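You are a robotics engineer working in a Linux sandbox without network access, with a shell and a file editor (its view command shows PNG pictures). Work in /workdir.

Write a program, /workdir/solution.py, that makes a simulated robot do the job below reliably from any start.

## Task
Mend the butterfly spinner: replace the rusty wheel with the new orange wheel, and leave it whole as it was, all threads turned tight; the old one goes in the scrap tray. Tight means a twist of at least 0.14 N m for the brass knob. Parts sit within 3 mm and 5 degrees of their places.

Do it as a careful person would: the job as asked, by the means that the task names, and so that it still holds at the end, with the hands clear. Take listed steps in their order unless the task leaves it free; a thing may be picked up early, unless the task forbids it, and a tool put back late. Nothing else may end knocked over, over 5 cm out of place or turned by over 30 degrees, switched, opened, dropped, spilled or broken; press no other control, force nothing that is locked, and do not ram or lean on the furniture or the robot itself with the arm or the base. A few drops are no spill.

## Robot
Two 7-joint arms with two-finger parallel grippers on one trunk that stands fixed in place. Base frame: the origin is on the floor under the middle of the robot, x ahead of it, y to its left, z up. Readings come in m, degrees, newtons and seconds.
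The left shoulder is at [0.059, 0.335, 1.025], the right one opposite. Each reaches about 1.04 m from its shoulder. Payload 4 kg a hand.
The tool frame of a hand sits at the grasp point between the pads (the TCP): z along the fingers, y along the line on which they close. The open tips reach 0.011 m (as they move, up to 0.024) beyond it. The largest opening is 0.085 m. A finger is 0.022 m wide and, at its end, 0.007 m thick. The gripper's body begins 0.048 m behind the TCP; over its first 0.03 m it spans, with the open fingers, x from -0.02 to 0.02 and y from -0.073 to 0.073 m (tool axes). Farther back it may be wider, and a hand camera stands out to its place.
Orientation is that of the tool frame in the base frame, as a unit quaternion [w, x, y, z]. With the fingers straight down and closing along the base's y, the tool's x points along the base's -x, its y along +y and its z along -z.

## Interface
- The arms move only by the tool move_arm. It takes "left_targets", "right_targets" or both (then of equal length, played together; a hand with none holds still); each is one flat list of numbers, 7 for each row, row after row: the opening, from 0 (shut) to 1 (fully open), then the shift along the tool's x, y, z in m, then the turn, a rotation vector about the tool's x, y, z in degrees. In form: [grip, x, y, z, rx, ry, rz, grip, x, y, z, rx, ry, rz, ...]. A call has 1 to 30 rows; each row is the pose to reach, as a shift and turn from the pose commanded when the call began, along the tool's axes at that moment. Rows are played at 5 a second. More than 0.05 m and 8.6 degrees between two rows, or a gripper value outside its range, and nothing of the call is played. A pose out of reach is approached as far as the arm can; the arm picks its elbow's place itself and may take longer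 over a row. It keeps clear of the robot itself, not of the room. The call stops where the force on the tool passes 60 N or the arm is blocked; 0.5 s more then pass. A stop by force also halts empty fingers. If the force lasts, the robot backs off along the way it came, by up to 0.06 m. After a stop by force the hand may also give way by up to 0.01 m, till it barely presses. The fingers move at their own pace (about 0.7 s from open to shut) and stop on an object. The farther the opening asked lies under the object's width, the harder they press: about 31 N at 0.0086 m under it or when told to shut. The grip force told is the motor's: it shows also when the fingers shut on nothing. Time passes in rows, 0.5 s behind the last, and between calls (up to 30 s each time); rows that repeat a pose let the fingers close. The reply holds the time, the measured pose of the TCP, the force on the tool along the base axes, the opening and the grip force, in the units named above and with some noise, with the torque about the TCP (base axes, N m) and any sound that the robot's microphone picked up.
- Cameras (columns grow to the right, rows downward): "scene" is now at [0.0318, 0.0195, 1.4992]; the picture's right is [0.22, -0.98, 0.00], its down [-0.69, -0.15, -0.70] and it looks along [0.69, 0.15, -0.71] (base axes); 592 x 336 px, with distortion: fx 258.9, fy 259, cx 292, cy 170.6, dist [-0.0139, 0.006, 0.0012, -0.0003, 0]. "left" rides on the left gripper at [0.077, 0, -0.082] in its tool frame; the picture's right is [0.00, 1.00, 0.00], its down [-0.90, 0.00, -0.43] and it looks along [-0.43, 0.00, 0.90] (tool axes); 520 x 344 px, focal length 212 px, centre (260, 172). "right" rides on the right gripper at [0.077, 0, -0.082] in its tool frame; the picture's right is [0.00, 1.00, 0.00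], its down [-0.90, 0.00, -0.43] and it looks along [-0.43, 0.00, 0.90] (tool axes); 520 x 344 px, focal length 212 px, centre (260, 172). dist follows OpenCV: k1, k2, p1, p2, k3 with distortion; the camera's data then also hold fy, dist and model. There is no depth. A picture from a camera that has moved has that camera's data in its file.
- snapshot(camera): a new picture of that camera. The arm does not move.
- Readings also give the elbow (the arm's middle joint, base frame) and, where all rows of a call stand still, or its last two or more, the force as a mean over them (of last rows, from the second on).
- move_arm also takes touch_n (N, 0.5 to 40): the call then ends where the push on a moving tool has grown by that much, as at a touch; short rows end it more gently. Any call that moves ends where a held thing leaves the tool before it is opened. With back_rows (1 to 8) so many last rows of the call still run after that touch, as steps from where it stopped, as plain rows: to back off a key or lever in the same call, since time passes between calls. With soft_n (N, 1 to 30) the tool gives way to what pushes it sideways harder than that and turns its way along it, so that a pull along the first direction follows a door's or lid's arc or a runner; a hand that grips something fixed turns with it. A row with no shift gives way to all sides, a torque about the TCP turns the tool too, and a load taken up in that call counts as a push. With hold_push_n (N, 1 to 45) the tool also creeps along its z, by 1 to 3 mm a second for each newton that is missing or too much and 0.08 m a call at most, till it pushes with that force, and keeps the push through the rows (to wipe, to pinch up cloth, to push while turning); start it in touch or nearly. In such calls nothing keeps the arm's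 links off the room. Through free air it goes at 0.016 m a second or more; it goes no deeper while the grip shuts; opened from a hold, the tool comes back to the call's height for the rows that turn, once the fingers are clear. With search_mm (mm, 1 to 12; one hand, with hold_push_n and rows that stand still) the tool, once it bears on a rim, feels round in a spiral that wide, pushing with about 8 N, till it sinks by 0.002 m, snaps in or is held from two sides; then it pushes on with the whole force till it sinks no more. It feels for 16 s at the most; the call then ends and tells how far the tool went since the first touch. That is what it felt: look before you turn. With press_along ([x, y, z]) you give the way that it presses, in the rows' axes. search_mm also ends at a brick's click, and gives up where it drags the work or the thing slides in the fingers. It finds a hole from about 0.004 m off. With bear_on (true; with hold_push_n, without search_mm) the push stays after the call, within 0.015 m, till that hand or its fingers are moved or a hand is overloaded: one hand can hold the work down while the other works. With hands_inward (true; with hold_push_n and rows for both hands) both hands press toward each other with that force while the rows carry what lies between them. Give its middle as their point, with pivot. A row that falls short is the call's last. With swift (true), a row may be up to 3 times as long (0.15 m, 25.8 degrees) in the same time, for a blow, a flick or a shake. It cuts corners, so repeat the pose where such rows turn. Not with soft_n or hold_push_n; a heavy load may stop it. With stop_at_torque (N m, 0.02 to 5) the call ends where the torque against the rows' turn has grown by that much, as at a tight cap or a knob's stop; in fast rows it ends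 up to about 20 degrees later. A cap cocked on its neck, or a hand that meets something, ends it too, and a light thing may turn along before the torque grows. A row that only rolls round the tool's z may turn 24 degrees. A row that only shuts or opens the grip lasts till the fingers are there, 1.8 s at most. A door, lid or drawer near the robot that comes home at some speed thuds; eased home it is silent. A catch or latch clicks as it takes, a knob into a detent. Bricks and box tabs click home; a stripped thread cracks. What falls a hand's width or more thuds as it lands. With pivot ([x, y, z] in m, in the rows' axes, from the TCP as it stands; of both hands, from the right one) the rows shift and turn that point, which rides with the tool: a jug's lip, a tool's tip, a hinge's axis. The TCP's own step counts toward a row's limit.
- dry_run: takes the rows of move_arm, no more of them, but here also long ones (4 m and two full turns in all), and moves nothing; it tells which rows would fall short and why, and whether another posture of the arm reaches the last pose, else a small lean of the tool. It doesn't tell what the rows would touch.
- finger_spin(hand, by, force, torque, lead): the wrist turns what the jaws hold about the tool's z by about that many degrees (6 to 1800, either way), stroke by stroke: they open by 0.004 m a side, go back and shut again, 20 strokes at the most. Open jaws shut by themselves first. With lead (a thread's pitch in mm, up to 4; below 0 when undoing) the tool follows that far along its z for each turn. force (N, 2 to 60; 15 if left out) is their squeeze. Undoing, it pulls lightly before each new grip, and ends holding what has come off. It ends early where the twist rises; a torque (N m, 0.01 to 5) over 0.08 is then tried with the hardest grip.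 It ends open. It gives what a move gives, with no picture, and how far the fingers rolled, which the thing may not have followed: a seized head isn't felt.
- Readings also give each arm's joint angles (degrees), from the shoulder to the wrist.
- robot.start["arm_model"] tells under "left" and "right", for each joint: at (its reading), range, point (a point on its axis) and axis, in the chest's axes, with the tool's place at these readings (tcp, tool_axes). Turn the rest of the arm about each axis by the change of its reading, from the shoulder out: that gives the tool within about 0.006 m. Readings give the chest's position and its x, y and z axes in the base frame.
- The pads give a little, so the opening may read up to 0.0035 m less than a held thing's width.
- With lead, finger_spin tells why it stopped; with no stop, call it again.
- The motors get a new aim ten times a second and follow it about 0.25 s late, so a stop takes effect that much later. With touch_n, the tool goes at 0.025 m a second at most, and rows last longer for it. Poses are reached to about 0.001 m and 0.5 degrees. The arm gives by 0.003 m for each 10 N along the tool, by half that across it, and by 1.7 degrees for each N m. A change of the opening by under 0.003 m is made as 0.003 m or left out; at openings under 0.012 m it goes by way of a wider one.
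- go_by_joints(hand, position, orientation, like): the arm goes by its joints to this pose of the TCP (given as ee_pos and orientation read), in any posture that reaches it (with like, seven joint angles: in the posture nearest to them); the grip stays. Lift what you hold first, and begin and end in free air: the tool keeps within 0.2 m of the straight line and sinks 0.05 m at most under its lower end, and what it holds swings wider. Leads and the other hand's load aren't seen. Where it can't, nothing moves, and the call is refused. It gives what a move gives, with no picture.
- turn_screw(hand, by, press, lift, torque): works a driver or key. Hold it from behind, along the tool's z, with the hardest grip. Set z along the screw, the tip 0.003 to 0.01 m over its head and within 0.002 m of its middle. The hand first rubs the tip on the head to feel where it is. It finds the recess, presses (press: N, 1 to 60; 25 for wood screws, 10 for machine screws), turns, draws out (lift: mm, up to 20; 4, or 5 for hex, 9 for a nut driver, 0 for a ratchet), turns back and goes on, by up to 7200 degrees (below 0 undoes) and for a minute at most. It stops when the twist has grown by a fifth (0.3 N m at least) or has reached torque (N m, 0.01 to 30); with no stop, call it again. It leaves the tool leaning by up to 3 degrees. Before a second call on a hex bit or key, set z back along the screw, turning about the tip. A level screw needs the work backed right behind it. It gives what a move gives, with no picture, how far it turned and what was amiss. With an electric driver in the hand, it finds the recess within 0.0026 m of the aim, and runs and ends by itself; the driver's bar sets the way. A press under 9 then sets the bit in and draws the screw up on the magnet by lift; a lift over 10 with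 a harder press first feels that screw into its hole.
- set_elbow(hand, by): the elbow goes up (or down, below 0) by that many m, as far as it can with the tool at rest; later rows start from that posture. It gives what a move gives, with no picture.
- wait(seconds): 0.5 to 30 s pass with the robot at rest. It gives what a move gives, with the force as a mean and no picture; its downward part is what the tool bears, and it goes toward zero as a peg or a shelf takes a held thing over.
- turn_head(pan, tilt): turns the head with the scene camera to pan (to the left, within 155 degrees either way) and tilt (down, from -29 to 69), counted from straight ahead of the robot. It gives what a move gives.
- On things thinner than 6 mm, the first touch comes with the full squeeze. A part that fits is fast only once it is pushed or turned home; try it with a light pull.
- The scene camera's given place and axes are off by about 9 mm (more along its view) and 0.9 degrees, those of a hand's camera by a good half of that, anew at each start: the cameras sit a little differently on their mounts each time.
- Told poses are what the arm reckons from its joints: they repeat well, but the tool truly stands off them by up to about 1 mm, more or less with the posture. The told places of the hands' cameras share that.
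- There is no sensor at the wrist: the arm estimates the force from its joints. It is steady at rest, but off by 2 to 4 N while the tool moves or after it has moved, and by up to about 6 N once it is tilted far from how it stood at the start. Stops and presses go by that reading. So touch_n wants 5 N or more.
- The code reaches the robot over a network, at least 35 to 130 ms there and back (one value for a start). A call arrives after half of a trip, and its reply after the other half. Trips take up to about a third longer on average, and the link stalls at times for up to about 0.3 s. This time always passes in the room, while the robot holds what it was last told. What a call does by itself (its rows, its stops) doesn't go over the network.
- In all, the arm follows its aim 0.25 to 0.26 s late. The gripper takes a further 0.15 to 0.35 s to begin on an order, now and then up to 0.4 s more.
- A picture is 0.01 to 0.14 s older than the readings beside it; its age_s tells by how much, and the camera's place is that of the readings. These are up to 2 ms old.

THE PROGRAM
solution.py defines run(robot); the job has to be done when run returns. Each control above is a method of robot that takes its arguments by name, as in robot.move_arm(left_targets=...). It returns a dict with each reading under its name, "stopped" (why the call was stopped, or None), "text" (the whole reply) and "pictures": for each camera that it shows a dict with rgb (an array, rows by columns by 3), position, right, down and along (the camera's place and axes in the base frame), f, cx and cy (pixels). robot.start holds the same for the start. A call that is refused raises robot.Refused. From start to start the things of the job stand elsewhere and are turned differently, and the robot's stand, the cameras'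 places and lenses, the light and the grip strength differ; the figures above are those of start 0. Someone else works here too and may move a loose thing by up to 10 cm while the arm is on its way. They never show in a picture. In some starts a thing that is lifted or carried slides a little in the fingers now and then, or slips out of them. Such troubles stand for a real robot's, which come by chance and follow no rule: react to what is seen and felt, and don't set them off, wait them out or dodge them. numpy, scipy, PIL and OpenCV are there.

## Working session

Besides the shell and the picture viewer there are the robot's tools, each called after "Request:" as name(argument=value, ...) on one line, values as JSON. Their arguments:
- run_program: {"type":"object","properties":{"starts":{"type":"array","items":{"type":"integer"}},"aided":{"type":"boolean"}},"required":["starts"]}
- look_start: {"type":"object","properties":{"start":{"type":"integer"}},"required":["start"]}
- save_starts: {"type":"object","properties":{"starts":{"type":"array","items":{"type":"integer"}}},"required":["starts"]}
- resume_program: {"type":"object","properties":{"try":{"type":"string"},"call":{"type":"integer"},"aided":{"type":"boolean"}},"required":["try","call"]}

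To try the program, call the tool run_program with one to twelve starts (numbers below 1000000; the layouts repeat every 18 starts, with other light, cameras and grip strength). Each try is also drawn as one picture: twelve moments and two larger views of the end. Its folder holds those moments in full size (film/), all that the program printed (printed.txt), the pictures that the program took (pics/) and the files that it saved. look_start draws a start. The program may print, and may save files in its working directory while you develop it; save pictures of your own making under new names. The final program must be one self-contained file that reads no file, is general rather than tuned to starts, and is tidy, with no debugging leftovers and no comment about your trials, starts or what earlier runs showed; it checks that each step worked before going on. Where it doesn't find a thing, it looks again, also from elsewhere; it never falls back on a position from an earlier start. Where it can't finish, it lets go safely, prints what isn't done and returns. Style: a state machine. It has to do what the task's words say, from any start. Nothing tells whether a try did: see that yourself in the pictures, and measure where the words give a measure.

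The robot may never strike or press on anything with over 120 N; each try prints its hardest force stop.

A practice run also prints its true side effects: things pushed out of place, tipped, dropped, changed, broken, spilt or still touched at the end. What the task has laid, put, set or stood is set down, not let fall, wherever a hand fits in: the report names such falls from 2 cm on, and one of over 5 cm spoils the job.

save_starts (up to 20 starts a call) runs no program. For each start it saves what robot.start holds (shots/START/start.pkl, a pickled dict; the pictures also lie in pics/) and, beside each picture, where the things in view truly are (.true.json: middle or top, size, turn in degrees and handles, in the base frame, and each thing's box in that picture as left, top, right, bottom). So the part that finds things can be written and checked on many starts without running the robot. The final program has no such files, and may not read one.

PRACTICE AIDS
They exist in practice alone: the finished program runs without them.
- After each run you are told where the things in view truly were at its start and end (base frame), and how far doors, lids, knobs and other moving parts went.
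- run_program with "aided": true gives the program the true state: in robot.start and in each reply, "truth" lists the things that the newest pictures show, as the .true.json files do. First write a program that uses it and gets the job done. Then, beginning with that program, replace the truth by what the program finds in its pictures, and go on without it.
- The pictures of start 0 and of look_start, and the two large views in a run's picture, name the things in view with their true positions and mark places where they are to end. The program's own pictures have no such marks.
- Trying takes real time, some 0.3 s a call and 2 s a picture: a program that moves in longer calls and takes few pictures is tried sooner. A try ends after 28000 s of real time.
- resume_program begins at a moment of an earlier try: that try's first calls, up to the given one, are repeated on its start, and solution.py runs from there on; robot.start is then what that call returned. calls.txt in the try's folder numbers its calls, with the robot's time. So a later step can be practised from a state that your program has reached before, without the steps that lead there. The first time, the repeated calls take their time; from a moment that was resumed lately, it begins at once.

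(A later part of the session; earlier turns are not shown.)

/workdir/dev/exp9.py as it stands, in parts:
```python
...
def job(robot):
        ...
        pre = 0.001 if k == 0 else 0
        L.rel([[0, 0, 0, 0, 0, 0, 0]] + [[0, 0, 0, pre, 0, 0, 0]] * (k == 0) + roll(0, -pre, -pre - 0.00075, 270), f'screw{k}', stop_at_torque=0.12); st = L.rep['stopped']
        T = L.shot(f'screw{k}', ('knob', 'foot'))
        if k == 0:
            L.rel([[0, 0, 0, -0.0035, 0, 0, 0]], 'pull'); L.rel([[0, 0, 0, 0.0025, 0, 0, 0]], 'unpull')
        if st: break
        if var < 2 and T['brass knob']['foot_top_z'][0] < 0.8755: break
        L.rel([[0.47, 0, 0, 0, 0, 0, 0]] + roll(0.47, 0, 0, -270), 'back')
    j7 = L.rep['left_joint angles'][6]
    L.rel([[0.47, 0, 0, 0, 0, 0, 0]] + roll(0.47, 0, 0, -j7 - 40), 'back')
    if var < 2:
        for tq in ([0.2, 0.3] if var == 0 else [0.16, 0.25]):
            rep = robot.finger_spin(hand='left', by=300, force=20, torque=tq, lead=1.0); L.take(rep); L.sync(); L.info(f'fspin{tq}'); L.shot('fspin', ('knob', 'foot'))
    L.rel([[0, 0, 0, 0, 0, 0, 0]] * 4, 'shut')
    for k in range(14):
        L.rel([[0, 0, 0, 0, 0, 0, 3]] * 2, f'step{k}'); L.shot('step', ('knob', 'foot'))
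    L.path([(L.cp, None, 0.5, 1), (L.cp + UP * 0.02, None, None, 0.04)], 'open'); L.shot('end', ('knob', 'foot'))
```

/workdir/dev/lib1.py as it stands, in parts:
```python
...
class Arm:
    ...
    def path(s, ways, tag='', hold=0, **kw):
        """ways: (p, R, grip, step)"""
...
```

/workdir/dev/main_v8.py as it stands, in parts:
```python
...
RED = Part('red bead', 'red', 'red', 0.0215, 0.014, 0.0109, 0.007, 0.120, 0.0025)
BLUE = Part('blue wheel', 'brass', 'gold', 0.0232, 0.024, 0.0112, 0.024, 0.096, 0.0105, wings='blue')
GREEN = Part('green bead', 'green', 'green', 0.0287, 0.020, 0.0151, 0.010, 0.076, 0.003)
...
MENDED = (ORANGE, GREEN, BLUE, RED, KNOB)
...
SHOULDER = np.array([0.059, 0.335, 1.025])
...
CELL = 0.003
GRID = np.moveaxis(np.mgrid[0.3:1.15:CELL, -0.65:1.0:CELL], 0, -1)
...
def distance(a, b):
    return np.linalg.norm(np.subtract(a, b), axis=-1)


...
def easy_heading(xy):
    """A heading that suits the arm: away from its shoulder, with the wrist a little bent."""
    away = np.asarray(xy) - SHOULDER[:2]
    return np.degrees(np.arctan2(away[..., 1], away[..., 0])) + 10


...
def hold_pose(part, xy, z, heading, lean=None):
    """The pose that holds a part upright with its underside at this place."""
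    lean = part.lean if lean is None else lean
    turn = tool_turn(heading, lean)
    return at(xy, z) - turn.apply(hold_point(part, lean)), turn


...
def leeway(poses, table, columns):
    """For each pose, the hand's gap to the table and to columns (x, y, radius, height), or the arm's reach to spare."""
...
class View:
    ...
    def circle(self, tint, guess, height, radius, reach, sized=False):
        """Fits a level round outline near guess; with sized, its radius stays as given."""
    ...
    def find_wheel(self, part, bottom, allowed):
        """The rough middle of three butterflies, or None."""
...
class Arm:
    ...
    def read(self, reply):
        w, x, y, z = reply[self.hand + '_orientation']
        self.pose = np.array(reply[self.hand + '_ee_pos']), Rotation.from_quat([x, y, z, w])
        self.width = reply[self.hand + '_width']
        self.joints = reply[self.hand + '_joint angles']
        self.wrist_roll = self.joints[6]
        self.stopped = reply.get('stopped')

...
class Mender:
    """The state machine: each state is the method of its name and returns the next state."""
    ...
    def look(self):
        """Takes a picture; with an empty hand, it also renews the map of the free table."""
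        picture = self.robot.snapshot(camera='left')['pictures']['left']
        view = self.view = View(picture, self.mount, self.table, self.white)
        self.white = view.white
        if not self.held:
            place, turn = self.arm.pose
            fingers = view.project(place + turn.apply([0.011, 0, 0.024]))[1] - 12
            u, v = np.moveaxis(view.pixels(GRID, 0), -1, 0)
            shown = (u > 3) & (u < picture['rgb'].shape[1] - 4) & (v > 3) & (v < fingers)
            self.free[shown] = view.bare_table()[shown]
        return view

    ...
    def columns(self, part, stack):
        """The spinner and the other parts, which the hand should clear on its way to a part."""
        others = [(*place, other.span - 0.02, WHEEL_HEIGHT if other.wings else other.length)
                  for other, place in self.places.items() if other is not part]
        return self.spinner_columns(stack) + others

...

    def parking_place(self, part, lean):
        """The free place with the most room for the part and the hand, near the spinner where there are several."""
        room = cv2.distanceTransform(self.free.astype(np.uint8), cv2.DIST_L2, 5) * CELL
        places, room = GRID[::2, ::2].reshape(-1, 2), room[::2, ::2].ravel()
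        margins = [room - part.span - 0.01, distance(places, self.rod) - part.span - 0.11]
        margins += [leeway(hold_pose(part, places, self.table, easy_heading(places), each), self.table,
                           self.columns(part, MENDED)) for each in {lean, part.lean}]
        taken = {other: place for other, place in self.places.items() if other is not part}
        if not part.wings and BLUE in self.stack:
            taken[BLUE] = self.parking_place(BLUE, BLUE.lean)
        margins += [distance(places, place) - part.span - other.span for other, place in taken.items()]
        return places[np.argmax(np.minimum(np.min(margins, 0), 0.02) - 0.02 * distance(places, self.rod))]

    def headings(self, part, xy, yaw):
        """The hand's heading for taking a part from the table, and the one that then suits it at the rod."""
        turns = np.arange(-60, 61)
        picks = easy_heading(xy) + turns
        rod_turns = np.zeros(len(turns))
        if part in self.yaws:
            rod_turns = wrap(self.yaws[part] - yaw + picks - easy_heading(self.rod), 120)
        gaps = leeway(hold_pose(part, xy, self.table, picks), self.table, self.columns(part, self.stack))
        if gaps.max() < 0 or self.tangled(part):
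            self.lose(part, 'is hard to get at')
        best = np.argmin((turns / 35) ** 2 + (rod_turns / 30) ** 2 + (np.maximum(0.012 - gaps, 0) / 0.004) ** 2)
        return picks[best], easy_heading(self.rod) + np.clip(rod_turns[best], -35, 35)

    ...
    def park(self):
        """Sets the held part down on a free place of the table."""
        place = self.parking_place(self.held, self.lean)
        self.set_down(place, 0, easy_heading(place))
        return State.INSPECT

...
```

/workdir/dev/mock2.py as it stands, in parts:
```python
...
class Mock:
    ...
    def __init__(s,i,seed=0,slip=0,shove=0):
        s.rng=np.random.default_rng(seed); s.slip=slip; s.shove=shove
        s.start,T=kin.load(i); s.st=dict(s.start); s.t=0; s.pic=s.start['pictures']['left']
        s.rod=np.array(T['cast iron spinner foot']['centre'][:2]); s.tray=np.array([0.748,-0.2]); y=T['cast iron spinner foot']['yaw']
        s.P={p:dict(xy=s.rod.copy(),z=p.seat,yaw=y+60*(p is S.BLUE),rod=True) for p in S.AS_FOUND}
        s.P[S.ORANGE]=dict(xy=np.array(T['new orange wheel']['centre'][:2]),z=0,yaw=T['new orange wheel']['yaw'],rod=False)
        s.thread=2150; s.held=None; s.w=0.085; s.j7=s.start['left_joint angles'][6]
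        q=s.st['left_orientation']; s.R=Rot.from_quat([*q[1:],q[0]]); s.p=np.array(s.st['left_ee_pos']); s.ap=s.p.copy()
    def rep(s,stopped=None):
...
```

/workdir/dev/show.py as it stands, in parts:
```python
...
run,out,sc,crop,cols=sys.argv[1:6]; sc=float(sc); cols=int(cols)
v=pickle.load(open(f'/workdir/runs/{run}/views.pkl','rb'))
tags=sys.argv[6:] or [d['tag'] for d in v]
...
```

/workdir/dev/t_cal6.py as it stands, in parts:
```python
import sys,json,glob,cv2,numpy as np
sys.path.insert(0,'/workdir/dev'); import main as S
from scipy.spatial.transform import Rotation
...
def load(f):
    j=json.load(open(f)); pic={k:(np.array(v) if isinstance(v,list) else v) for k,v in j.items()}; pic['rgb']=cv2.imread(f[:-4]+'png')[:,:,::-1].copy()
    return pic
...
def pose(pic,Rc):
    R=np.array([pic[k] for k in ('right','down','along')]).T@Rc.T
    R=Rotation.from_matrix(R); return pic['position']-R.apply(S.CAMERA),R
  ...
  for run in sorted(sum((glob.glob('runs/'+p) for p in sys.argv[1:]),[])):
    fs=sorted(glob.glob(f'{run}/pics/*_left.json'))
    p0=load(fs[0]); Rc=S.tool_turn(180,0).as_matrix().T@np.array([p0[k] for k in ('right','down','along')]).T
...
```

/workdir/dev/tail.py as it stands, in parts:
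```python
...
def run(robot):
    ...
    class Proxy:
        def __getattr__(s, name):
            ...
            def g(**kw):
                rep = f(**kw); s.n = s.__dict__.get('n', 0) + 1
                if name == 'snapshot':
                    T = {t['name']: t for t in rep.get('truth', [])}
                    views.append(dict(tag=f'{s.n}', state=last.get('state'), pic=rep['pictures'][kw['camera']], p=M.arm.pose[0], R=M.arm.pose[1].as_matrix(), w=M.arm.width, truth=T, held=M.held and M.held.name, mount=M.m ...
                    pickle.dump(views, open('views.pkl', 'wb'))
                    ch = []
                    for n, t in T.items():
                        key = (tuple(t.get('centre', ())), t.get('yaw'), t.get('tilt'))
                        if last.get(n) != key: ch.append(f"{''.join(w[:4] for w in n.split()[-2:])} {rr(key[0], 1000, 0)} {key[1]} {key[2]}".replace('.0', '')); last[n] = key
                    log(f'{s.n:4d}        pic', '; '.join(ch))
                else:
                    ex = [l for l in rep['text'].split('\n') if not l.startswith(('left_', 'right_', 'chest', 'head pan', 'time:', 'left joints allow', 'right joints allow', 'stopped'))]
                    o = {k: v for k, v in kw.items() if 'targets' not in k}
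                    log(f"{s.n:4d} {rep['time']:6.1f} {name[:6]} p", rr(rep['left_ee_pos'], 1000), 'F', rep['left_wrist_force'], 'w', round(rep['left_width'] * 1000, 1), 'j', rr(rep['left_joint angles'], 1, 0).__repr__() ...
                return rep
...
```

View /workdir/tmp/r028.png

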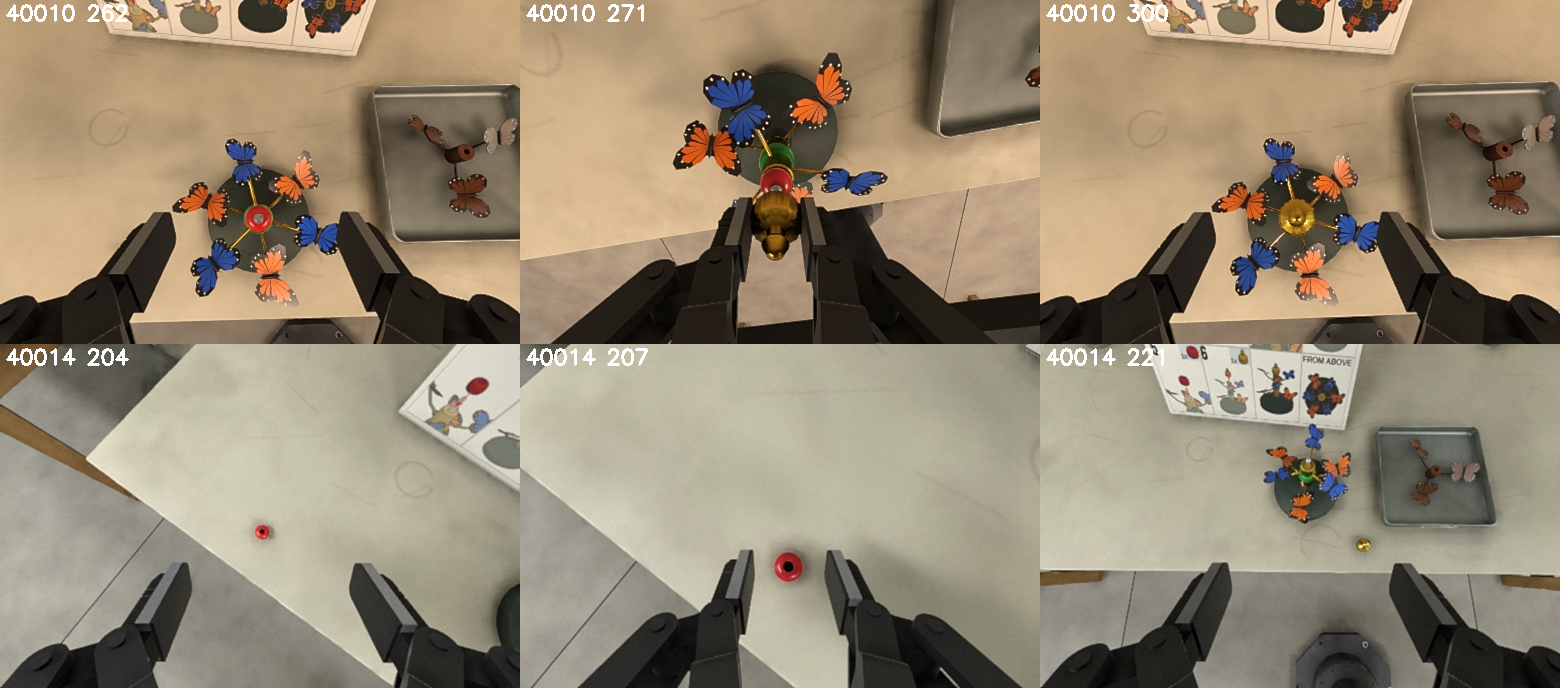

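```bash
cd /workdir && cp dev/main_v8.py dev/main_v9.py && python3 - <<'EOF'
p='/workdir/dev/main_v9.py'; s=open(p).read()
old=s[s.index("    def parking_place(self, part, lean):"):s.index("    def headings(self, part, xy, yaw):")]
new='''    def inland(self):
        """How far each place of the grid lies inside the outline of the largest stretch of free table."""
        core = cv2.morphologyEx(self.free.astype(np.uint8), cv2.MORPH_OPEN, np.ones((15, 15), np.uint8))
        outlines = cv2.findContours(core, cv2.RETR_EXTERNAL, cv2.CHAIN_APPROX_SIMPLE)[0]
        if outlines:
            core = cv2.fillConvexPoly(np.zeros_like(core), cv2.convexHull(max(outlines, key=cv2.contourArea)), 1)
        return cv2.distanceTransform(core, cv2.DIST_L2, 5) * CELL

    def parking_place(self, part, lean):
        """A free place with room for part and hand: near the spinner and, for what can roll, far from the edge."""
        room = cv2.distanceTransform(self.free.astype(np.uint8), cv2.DIST_L2, 5) * CELL
        places, room, inland = GRID[::2, ::2].reshape(-1, 2), room[::2, ::2].ravel(), self.inland()[::2, ::2].ravel()
        margins = [room - part.span - 0.01, distance(places, self.rod) - part.span - 0.11]
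        margins += [leeway(hold_pose(part, places, self.table, easy_heading(places), each), self.table,
                           self.columns(part, MENDED)) for each in {lean, part.lean}]
        taken = {other: place for other, place in self.places.items() if other is not part}
        if not part.wings and BLUE in self.stack:
            taken[BLUE] = self.parking_place(BLUE, BLUE.lean)
        margins += [distance(places, place) - part.span - other.span for other, place in taken.items()]
        safety = 0.08 * np.minimum(inland, 0.17) * (not part.wings)
        return places[np.argmax(np.minimum(np.min(margins, 0), 0.02) + safety - 0.02 * distance(places, self.rod))]

'''
open(p,'w').write(s.replace(old,new))
EOF
cat > dev/t_park.py <<'EOF'
import sys; sys.path.insert(0,'/workdir/dev')
from t_cal6 import *
import importlib,pickle,os
mods=[importlib.import_module(m) for m in sys.argv[1].split(',')]
a=np.arctan2(0.43,0.90); Rc=np.array([[0,1,0],[-np.cos(a),0,-np.sin(a)],[-np.sin(a),0,np.cos(a)]]).T
class Rob:
    start={'left_orientation':[0,0,1,0],'left_ee_pos':[0,0,0],'left_width':0.085,'left_joint angles':[0]*7}
    def snapshot(s,camera): return {'pictures':{'left':s.pic}}
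def pics(run):
    if os.path.exists(run+'/views.pkl'): return [d['pic'] for d in pickle.load(open(run+'/views.pkl','rb')) if d['state'] in('SURVEY','GAUGE')]
    return [load(f) for f in sorted(glob.glob(run+'/pics/*_left.json'))[1:] if int(f[-13:-10])<25]
ims=[]; stat={m:[] for m in mods}
for run in sorted(sum((glob.glob('runs/'+p) for p in sys.argv[2:]),[])):
    ps=pics(run); im=None; line=run[5:]
    for mod,col in zip(mods,((0,0,255),(0,160,0))):
        r=Rob(); M=mod.Mender(r); near=mod.distance(mod.GRID,mod.SHOULDER[:2])<0.95
        for p in ps:
            r.pic=p; M.arm.pose=pose(p,Rc); v=M.look()
            if M.rod is None: M.rod=v.find_wheel(mod.BLUE,mod.BLUE.seat,near)
            if mod.ORANGE not in M.places and M.rod is not None:
                w=v.find_wheel(mod.ORANGE,0,near&(mod.distance(mod.GRID,M.rod)>0.12))
                if w is not None: M.places[mod.ORANGE]=w
        px=lambda q:tuple(int(k) for k in ((q[1]+0.65)/mod.CELL,(q[0]-0.3)/mod.CELL))
        if im is None: im=cv2.cvtColor((M.free*100+120).astype(np.uint8),cv2.COLOR_GRAY2BGR); cv2.circle(im,px(M.rod),30,(0,0,0),1); cv2.circle(im,px(M.places[mod.ORANGE]),30,(0,128,255),1)
        inl=mods[-1].Mender.inland(M); im[(inl>0)&(inl<0.005)]=(255,0,0); e=[]
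        for part in (mod.KNOB,mod.RED,mod.BLUE,mod.GREEN):
            M.stack.pop(); q=M.places[part]=M.parking_place(part,part.lean)
            cv2.circle(im,px(q),30 if part.wings else 7,col,1); cv2.putText(im,part.name[0] if part is not mod.KNOB else 'k',(px(q)[0]-4,px(q)[1]+4),0,0.4,col,1)
            if not part.wings: e.append(inl[px(q)[::-1]])
        stat[mod].append(e); line+=f'  {np.round(e,2)}'
    print(line,flush=True); im=im[30:260,100:]; cv2.putText(im,run[-5:],(3,14),0,0.5,(0,0,0),1); ims.append(im)
for m in mods: print(m.__name__,np.mean(stat[m],0).round(3),np.min(stat[m],0).round(3))
while len(ims)%4: ims.append(ims[0]*0)
cv2.imwrite('tmp/park.png',np.vstack([np.hstack(ims[i:i+4]) for i in range(0,len(ims),4)]))
EOF
timeout 570 python3 dev/t_park.py main_v8,main_v9 '028_*' '025_start20004' '025_start20023' '025_start20042' '025_start20061' '025_start20080' '025_start20099'
```

```text
025_start20004  [0.07 0.27 0.21]  [0.14 0.27 0.21]
025_start20023  [0.1  0.14 0.1 ]  [0.11 0.14 0.17]
025_start20042  [0.08 0.29 0.23]  [0.14 0.29 0.23]
025_start20061  [0.09 0.21 0.19]  [0.1  0.21 0.19]
025_start20080  [0. 0. 0.]  [0.   0.11 0.  ]
025_start20099  [0.08 0.18 0.11]  [0.15 0.17 0.12]
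028_start40008  [0.07 0.17 0.07]  [0.17 0.26 0.17]
028_start40009  [0.07 0.27 0.1 ]  [0.11 0.27 0.07]
028_start40010  [0.11 0.08 0.19]  [0.15 0.17 0.08]
028_start40011  [0.08 0.17 0.1 ]  [0.17 0.12 0.08]
028_start40012  [0.08 0.07 0.2 ]  [0.12 0.2  0.19]
028_start40013  [0.13 0.27 0.23]  [0.13 0.27 0.23]
028_start40014  [0.06 0.07 0.07]  [0.11 0.21 0.06]
028_start40015  [0.09 0.19 0.29]  [0.19 0.29 0.25]
028_start40016  [0.08 0.23 0.3 ]  [0.17 0.23 0.3 ]
028_start40017  [0.09 0.2  0.09]  [0.1  0.2  0.17]
028_start40018  [0.1  0.26 0.13]  [0.17 0.26 0.18]
028_start40019  [0.07 0.24 0.14]  [0.17 0.24 0.21]
main_v8 [0.081 0.184 0.153] [0. 0. 0.]
main_v9 [0.133 0.218 0.163] [0.    0.107 0.   ]
```

View /workdir/tmp/park.png

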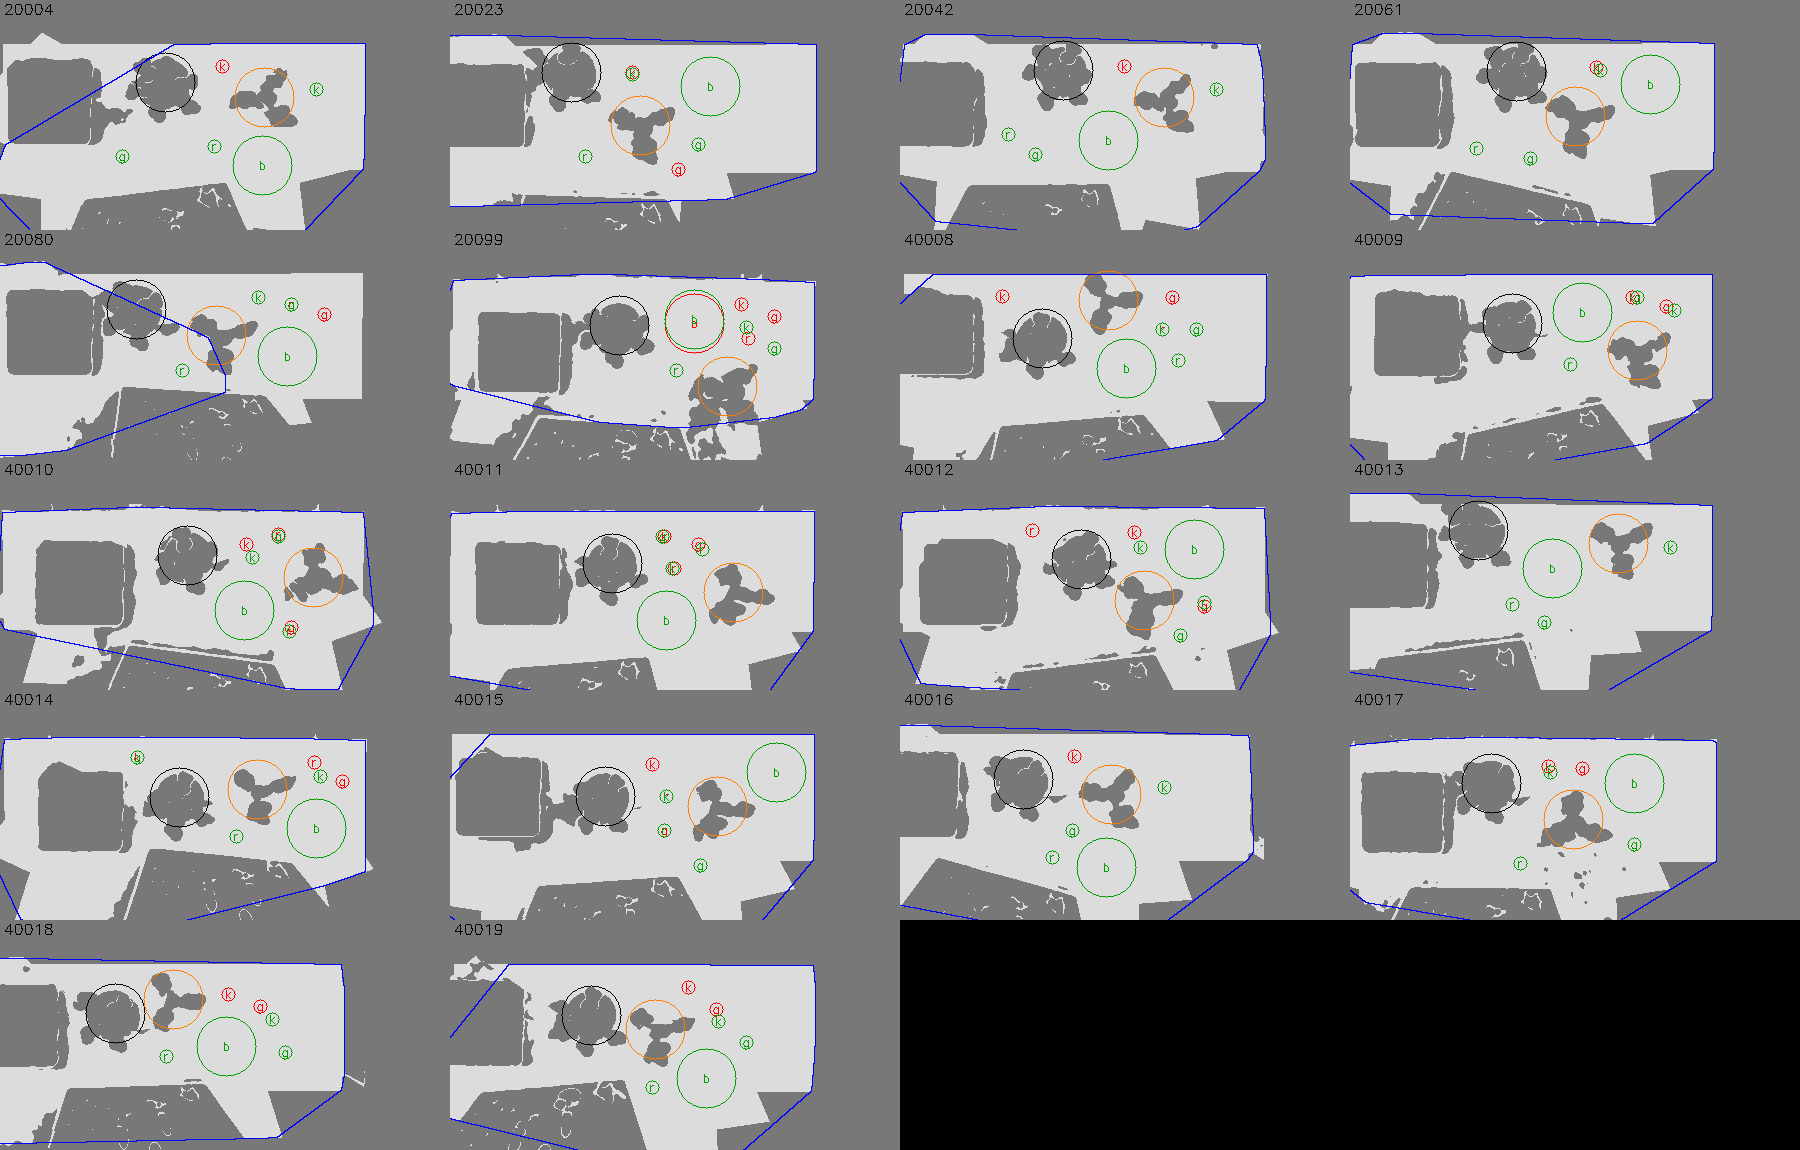

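```bash
cd /workdir && cp dev/main_v8.py dev/main_v9.py && python3 - <<'EOF'
p='/workdir/dev/main_v9.py'; s=open(p).read()
old=s[s.index("    def parking_place(self, part, lean):"):s.index("    def headings(self, part, xy, yaw):")]
new='''    def inland(self):
        """How far each place of the grid lies inside the table's edge: the free map without its specks and holes."""
        table = self.free.astype(np.uint8)
        for operation, size in ((cv2.MORPH_OPEN, 15), (cv2.MORPH_CLOSE, 101)):
            table = cv2.morphologyEx(table, operation, np.ones((size, size), np.uint8), borderValue=0)
        return cv2.distanceTransform(table, cv2.DIST_L2, 5) * CELL

    def parking_place(self, part, lean):
        """A free place with room for part and hand: near the spinner and, since beads roll, far from the edge."""
        room = cv2.distanceTransform(self.free.astype(np.uint8), cv2.DIST_L2, 5) * CELL
        places, room = GRID[::2, ::2].reshape(-1, 2), room[::2, ::2].ravel()
        margins = [room - part.span - 0.01, distance(places, self.rod) - part.span - 0.11]
        margins += [leeway(hold_pose(part, places, self.table, easy_heading(places), each), self.table,
                           self.columns(part, MENDED)) for each in {lean, part.lean}]
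        taken = {other: place for other, place in self.places.items() if other is not part}
        if not part.wings and BLUE in self.stack:
            taken[BLUE] = self.parking_place(BLUE, BLUE.lean)
        margins += [distance(places, place) - part.span - other.span for other, place in taken.items()]
        score = np.minimum(np.min(margins, 0), 0.02) - 0.02 * distance(places, self.rod)
        if part in (RED, GREEN):
            score += 0.1 * np.minimum(self.inland()[::2, ::2].ravel(), 0.16)
        return places[score.argmax()]

'''
open(p,'w').write(s.replace(old,new))
EOF
awk 'length>120' dev/main_v9.py | wc -l
timeout 570 python3 dev/t_park.py main_v8,main_v9 '028_*' '025_start20004' '025_start20023' '025_start20042' '025_start20061' '025_start20080' '025_start20099'
```

```text
0
025_start20004  [0.07 0.14 0.12]  [0.07 0.16 0.12]
025_start20023  [0.08 0.13 0.1 ]  [0.08 0.13 0.17]
025_start20042  [0.07 0.15 0.09]  [0.07 0.15 0.15]
025_start20061  [0.07 0.12 0.09]  [0.07 0.12 0.13]
025_start20080  [0.07 0.09 0.12]  [0.07 0.13 0.07]
025_start20099  [0.08 0.18 0.1 ]  [0.08 0.18 0.16]
028_start40008  [0.07 0.17 0.07]  [0.07 0.17 0.17]
028_start40009  [0.07 0.16 0.1 ]  [0.07 0.16 0.11]
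028_start40010  [0.1  0.07 0.1 ]  [0.1  0.08 0.12]
028_start40011  [0.08 0.17 0.1 ]  [0.08 0.17 0.12]
028_start40012  [0.08 0.07 0.15]  [0.08 0.16 0.07]
028_start40013  [0.13 0.12 0.08]  [0.13 0.16 0.11]
028_start40014  [0.06 0.07 0.07]  [0.06 0.11 0.06]
028_start40015  [0.09 0.19 0.16]  [0.09 0.19 0.16]
028_start40016  [0.07 0.09 0.18]  [0.07 0.18 0.16]
028_start40017  [0.08 0.08 0.09]  [0.08 0.09 0.08]
028_start40018  [0.09 0.09 0.13]  [0.09 0.16 0.1 ]
028_start40019  [0.07 0.07 0.14]  [0.07 0.16 0.17]
main_v8 [0.08  0.121 0.11 ] [0.063 0.071 0.072]
main_v9 [0.08  0.148 0.123] [0.063 0.078 0.06 ]
```

View /workdir/tmp/park.png

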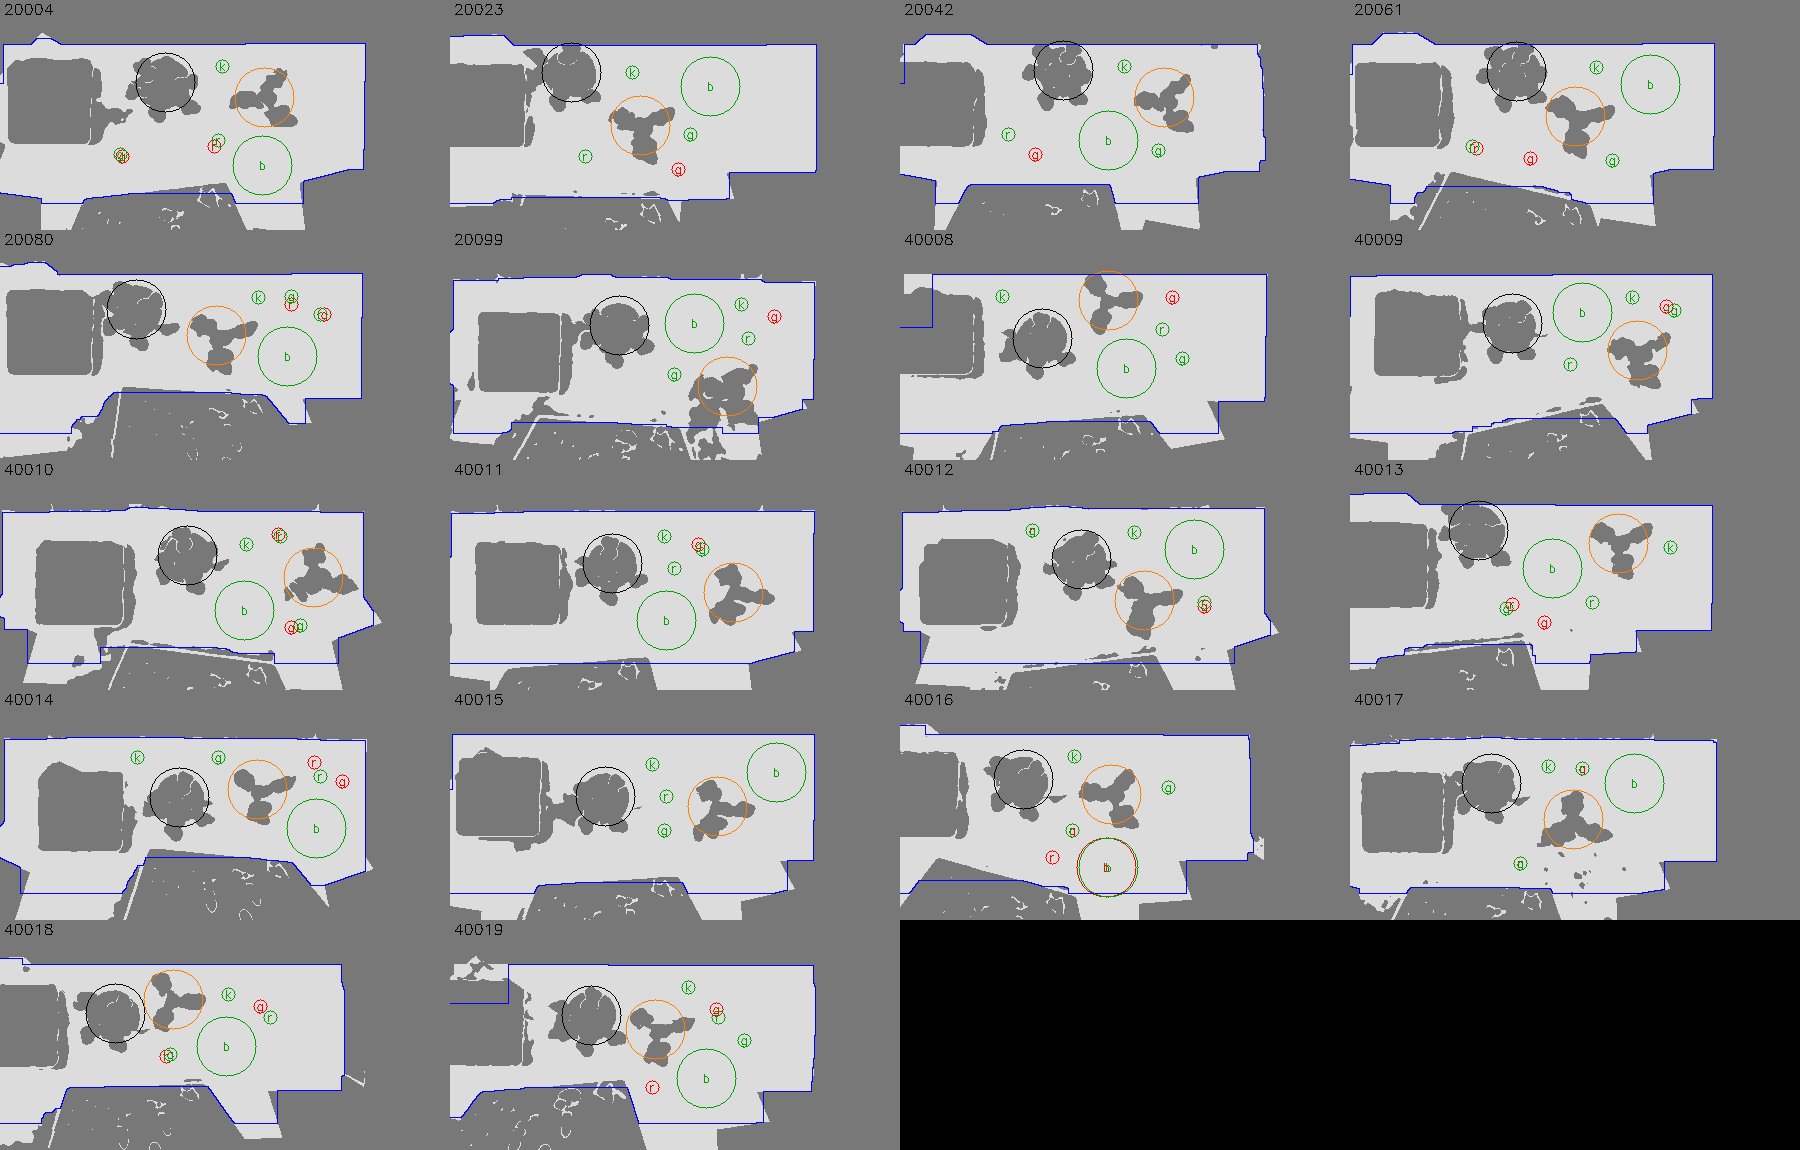

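```bash
cd /workdir && cmp solution.py dev/main_v8.py && cmp solution.py runs/028_start40019/solution.py && echo "solution.py is the tested file"
```

```text
solution.py is the tested file
```

Request:
run_program(starts=[40020,40021,40022,40023,40024,40025])

```text
start 40020: the program ran to its end; ended at 571 s after 264 calls; force stops 0; side effects: none; picture: runs/029_start40020/film.png
truly, at the start (base frame, m): cast iron spinner foot middle [0.643, 0.146, 0.812], turned -138.0 degrees; new orange wheel middle [0.676, 0.445, 0.756], turned 153.0 degrees; green bead middle [0.643, 0.146, 0.826], turned -138.0 degrees; blue wheel middle [0.645, 0.131, 0.85], turned -78.0 degrees; red bead middle [0.643, 0.146, 0.867], turned -138.0 degrees; brass knob middle [0.643, 0.146, 0.892], turned -138.0 degrees; rusty wheel middle [0.63, 0.136, 0.807], turned -138.0 degrees; spinner scrap top [0.698, -0.18, 0.744], turned -90.0 degrees
truly, at the end (base frame, m): cast iron spinner foot middle [0.643, 0.146, 0.812], turned -138.0 degrees; new orange wheel middle [0.643, 0.16, 0.808], turned 103.0 degrees; green bead middle [0.643, 0.146, 0.826], turned -140.0 degrees; blue wheel middle [0.645, 0.131, 0.85], turned -78.0 degrees; red bead middle [0.643, 0.146, 0.867], turned -139.0 degrees; brass knob middle [0.643, 0.146, 0.892], turned 43.0 degrees; rusty wheel middle [0.685, -0.189, 0.759], turned -159.0 degrees; spinner scrap top [0.698, -0.18, 0.744], turned -90.0 degrees
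THREAD: the orange wheel slipped out of the fingers
RESCUE: the fingers did not close on the orange wheel
The spinner is mended.

start 40021: the program ran to its end; ended at 588 s after 279 calls; force stops 0; side effects: none; picture: runs/029_start40021/film.png
truly, at the start (base frame, m): cast iron spinner foot middle [0.602, 0.015, 0.812], turned -83.0 degrees; new orange wheel middle [0.757, 0.238, 0.756], turned 122.0 degrees; green bead middle [0.602, 0.015, 0.826], turned -83.0 degrees; blue wheel middle [0.615, 0.008, 0.85], turned -23.0 degrees; brass knob middle [0.602, 0.015, 0.892], turned -83.0 degrees; rusty wheel middle [0.602, -0.002, 0.807], turned -83.0 degrees; spinner scrap top [0.698, -0.23, 0.744], turned -90.0 degrees
truly, at the end (base frame, m): cast iron spinner foot middle [0.602, 0.015, 0.812], turned -83.0 degrees; new orange wheel middle [0.59, 0.024, 0.808], turned 157.0 degrees; green bead middle [0.602, 0.015, 0.826], turned -84.0 degrees; blue wheel middle [0.615, 0.008, 0.85], turned -23.0 degrees; red bead middle [0.602, 0.016, 0.867], turned -111.0 degrees; brass knob middle [0.602, 0.015, 0.892], turned 123.0 degrees; rusty wheel middle [0.699, -0.249, 0.759], turned -95.0 degrees; spinner scrap top [0.698, -0.23, 0.744], turned -90.0 degrees
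THREAD: the red bead slipped out of the fingers
The spinner is mended.

start 40022: the program ran to its end; ended at 471 s after 219 calls; force stops 0; side effects: none; picture: runs/029_start40022/film.png
truly, at the start (base frame, m): cast iron spinner foot middle [0.603, 0.138, 0.812], turned -91.0 degrees; new orange wheel middle [0.685, 0.434, 0.756], turned -95.0 degrees; green bead middle [0.603, 0.138, 0.826], turned -91.0 degrees; blue wheel middle [0.615, 0.129, 0.85], turned -31.0 degrees; red bead middle [0.603, 0.138, 0.867], turned -91.0 degrees; brass knob middle [0.603, 0.138, 0.892], turned -91.0 degrees; rusty wheel middle [0.601, 0.121, 0.807], turned -91.0 degrees; spinner scrap top [0.698, -0.23, 0.744], turned -90.0 degrees
truly, at the end (base frame, m): cast iron spinner foot middle [0.602, 0.138, 0.812], turned -91.0 degrees; new orange wheel middle [0.599, 0.123, 0.808], turned -91.0 degrees; green bead middle [0.603, 0.137, 0.826], turned -88.0 degrees; blue wheel middle [0.615, 0.129, 0.85], turned -31.0 degrees; red bead middle [0.603, 0.138, 0.867], turned -87.0 degrees; brass knob middle [0.602, 0.138, 0.892], turned 90.0 degrees; rusty wheel middle [0.695, -0.248, 0.759], turned -112.0 degrees; spinner scrap top [0.698, -0.23, 0.744], turned -90.0 degrees
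The spinner is mended.

start 40023: the program ran to its end; ended at 519 s after 235 calls; force stops 0; side effects: none; picture: runs/029_start40023/film.png
truly, at the start (base frame, m): cast iron spinner foot middle [0.604, 0.149, 0.812], turned -85.0 degrees; new orange wheel middle [0.743, 0.343, 0.756], turned 107.0 degrees; green bead middle [0.604, 0.149, 0.826], turned -85.0 degrees; blue wheel middle [0.617, 0.142, 0.85], turned -25.0 degrees; red bead middle [0.604, 0.149, 0.867], turned -85.0 degrees; brass knob middle [0.604, 0.149, 0.892], turned -85.0 degrees; rusty wheel middle [0.604, 0.132, 0.807], turned -85.0 degrees; spinner scrap top [0.698, -0.18, 0.744], turned -90.0 degrees; scrap tray middle [0.698, -0.18, 0.752], turned -90.0 degrees
truly, at the end (base frame, m): cast iron spinner foot middle [0.604, 0.149, 0.812], turned -85.0 degrees; new orange wheel middle [0.619, 0.154, 0.808], turned 34.0 degrees; green bead middle [0.605, 0.149, 0.826], turned -81.0 degrees; blue wheel middle [0.618, 0.142, 0.85], turned -25.0 degrees; red bead middle [0.604, 0.149, 0.867], turned -84.0 degrees; brass knob middle [0.604, 0.149, 0.892], turned -40.0 degrees; rusty wheel middle [0.698, -0.198, 0.759], turned -104.0 degrees; spinner scrap top [0.698, -0.18, 0.744], turned -90.0 degrees
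The spinner is mended.

start 40024: the program ran to its end; ended at 558 s after 244 calls; force stops 0; side effects: none; picture: runs/029_start40024/film.png
truly, at the start (base frame, m): cast iron spinner foot middle [0.633, 0.065, 0.812], turned -123.0 degrees; new orange wheel middle [0.726, 0.296, 0.756], turned -10.0 degrees; green bead middle [0.633, 0.065, 0.826], turned -123.0 degrees; blue wheel middle [0.638, 0.051, 0.85], turned -63.0 degrees; red bead middle [0.633, 0.065, 0.867], turned -123.0 degrees; brass knob middle [0.633, 0.065, 0.892], turned -123.0 degrees; rusty wheel middle [0.622, 0.052, 0.807], turned -123.0 degrees; spinner scrap top [0.698, -0.18, 0.744], turned -90.0 degrees; scrap tray middle [0.698, -0.18, 0.752], turned -90.0 degrees
truly, at the end (base frame, m): cast iron spinner foot middle [0.633, 0.065, 0.812], turned -123.0 degrees; new orange wheel middle [0.647, 0.061, 0.808], turned -3.0 degrees; green bead middle [0.633, 0.065, 0.826], turned -51.0 degrees; blue wheel middle [0.639, 0.051, 0.85], turned -62.0 degrees; red bead middle [0.633, 0.065, 0.867], turned -123.0 degrees; brass knob middle [0.633, 0.065, 0.892], turned 66.0 degrees; rusty wheel middle [0.691, -0.196, 0.759], turned -134.0 degrees; spinner scrap top [0.698, -0.18, 0.744], turned -90.0 degrees
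PARK: the green bead slipped out of the fingers
The spinner is mended.

start 40025: the program ran to its end; ended at 490 s after 220 calls; force stops 0; side effects: none; picture: runs/029_start40025/film.png
truly, at the start (base frame, m): cast iron spinner foot middle [0.678, 0.149, 0.812], turned -128.0 degrees; new orange wheel middle [0.847, 0.491, 0.756], turned 140.0 degrees; green bead middle [0.678, 0.149, 0.826], turned -128.0 degrees; blue wheel middle [0.682, 0.135, 0.85], turned -68.0 degrees; red bead middle [0.678, 0.149, 0.867], turned -128.0 degrees; brass knob middle [0.678, 0.149, 0.892], turned -128.0 degrees; rusty wheel middle [0.666, 0.137, 0.807], turned -128.0 degrees; spinner scrap top [0.748, -0.13, 0.744], turned -90.0 degrees
truly, at the end (base frame, m): cast iron spinner foot middle [0.678, 0.149, 0.812], turned -128.0 degrees; new orange wheel middle [0.676, 0.164, 0.808], turned 111.0 degrees; green bead middle [0.678, 0.149, 0.826], turned -126.0 degrees; blue wheel middle [0.682, 0.134, 0.85], turned -69.0 degrees; red bead middle [0.678, 0.149, 0.867], turned -126.0 degrees; brass knob middle [0.678, 0.149, 0.892], turned 71.0 degrees; rusty wheel middle [0.737, -0.141, 0.759], turned -145.0 degrees; spinner scrap top [0.748, -0.13, 0.744], turned -90.0 degrees
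The spinner is mended.
```

View /workdir/runs/029_start40020/film.png

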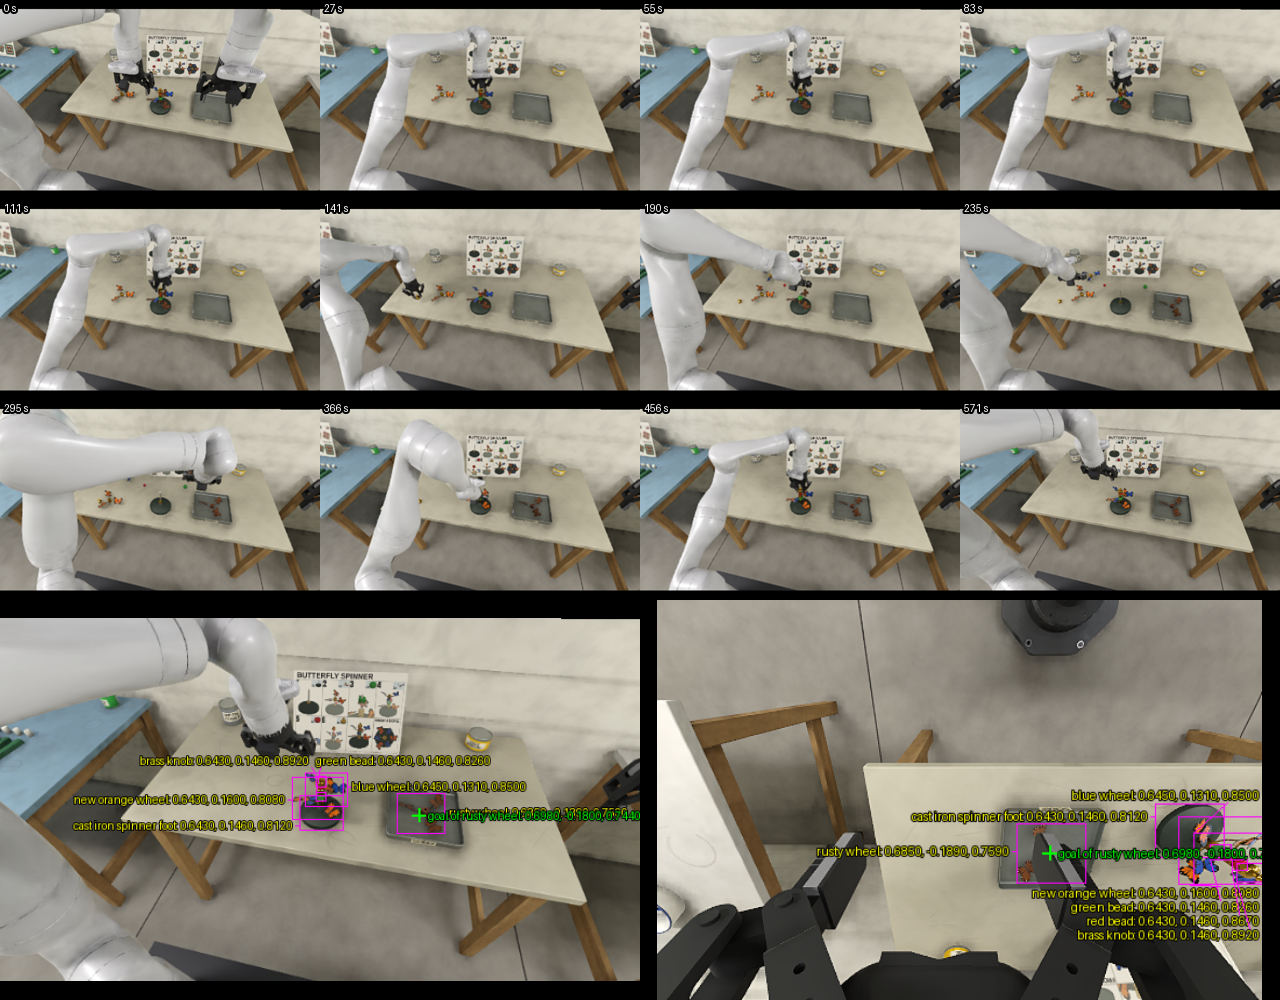

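```bash
cd /workdir && cmp solution.py runs/029_start40025/solution.py && echo "final file = tested file"; grep -n "#" solution.py | cut -c1-130; grep -c "open(\|pickle\|truth" solution.py; grep -l "slipped" runs/028_*/printed.txt runs/029_*/printed.txt; grep -h "slipped" runs/028_*/printed.txt runs/029_*/printed.txt
```

```text
final file = tested file
23:    tint: str         # colour of its round body
24:    edge: str         # colour that shows this body's outline best
25:    width: float      # opening of the fingers that hold it
26:    length: float     # of its round body
27:    radius: float     # of its outline from above
28:    outline: float    # height of that outline over its underside
29:    seat: float       # height of its underside on the rod
30:    hold: float       # height of the finger tips over its underside
31:    lean: float = 38  # of the hand that holds it
32:    wings: str = ''   # colour of its butterflies
48:# The spinner and the tray
57:# The robot
65:# Balls (x, y, z, radius) that fill the half-open hand in the tool frame; the first four are the finger tips
71:# The way of working
82:# Each tint: a measure of colour that is zero on grey, and the share of the brightness from which it is certain
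100:# ---------------------------------------------------------------- geometry
172:# ---------------------------------------------------------------- seeing
198:    seen: float          # share of the outline that was found
450:# ---------------------------------------------------------------- moving
541:# ---------------------------------------------------------------- the job
565:    stands: bool    # whether the part will stand when it is set down
566:    lean: float     # of the hand then
581:        self.stack = list(AS_FOUND)     # what is on the rod, from below
582:        self.places = {}                # where the parts that are off the rod were last seen
583:        self.strays = []                # those of them that have to be sought and stood up
584:        self.failed_grips = []          # the hand's turns with which the last of these could not be taken
586:        self.lean = 0                   # of the hand while the held part is upright
587:        self.rod_heading = None         # the hand's heading that puts the held part on the right way round
591:        self.fetches = 0                # of the wanted part, since it was last wanted anew or stood up
606:    # ------------------------------------------------------------ shared steps
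839:        # Tips that are lifted clear of the table go forward too, so that the pads still cover the part.
910:    # ------------------------------------------------------------ states
938:            # Only the fingers are dark in every picture.
1092:        # Half of a small error that an earlier turn has left is added to the later ones.
0
runs/028_start40008/printed.txt
runs/028_start40010/printed.txt
runs/028_start40014/printed.txt
runs/029_start40020/printed.txt
runs/029_start40021/printed.txt
runs/029_start40024/printed.txt
THREAD: the green bead slipped out of the fingers
RESCUE: the green bead slipped out of the fingers
THREAD: the red bead slipped out of the fingers
THREAD: the red bead slipped out of the fingers
THREAD: the orange wheel slipped out of the fingers
THREAD: the red bead slipped out of the fingers
PARK: the green bead slipped out of the fingers
```

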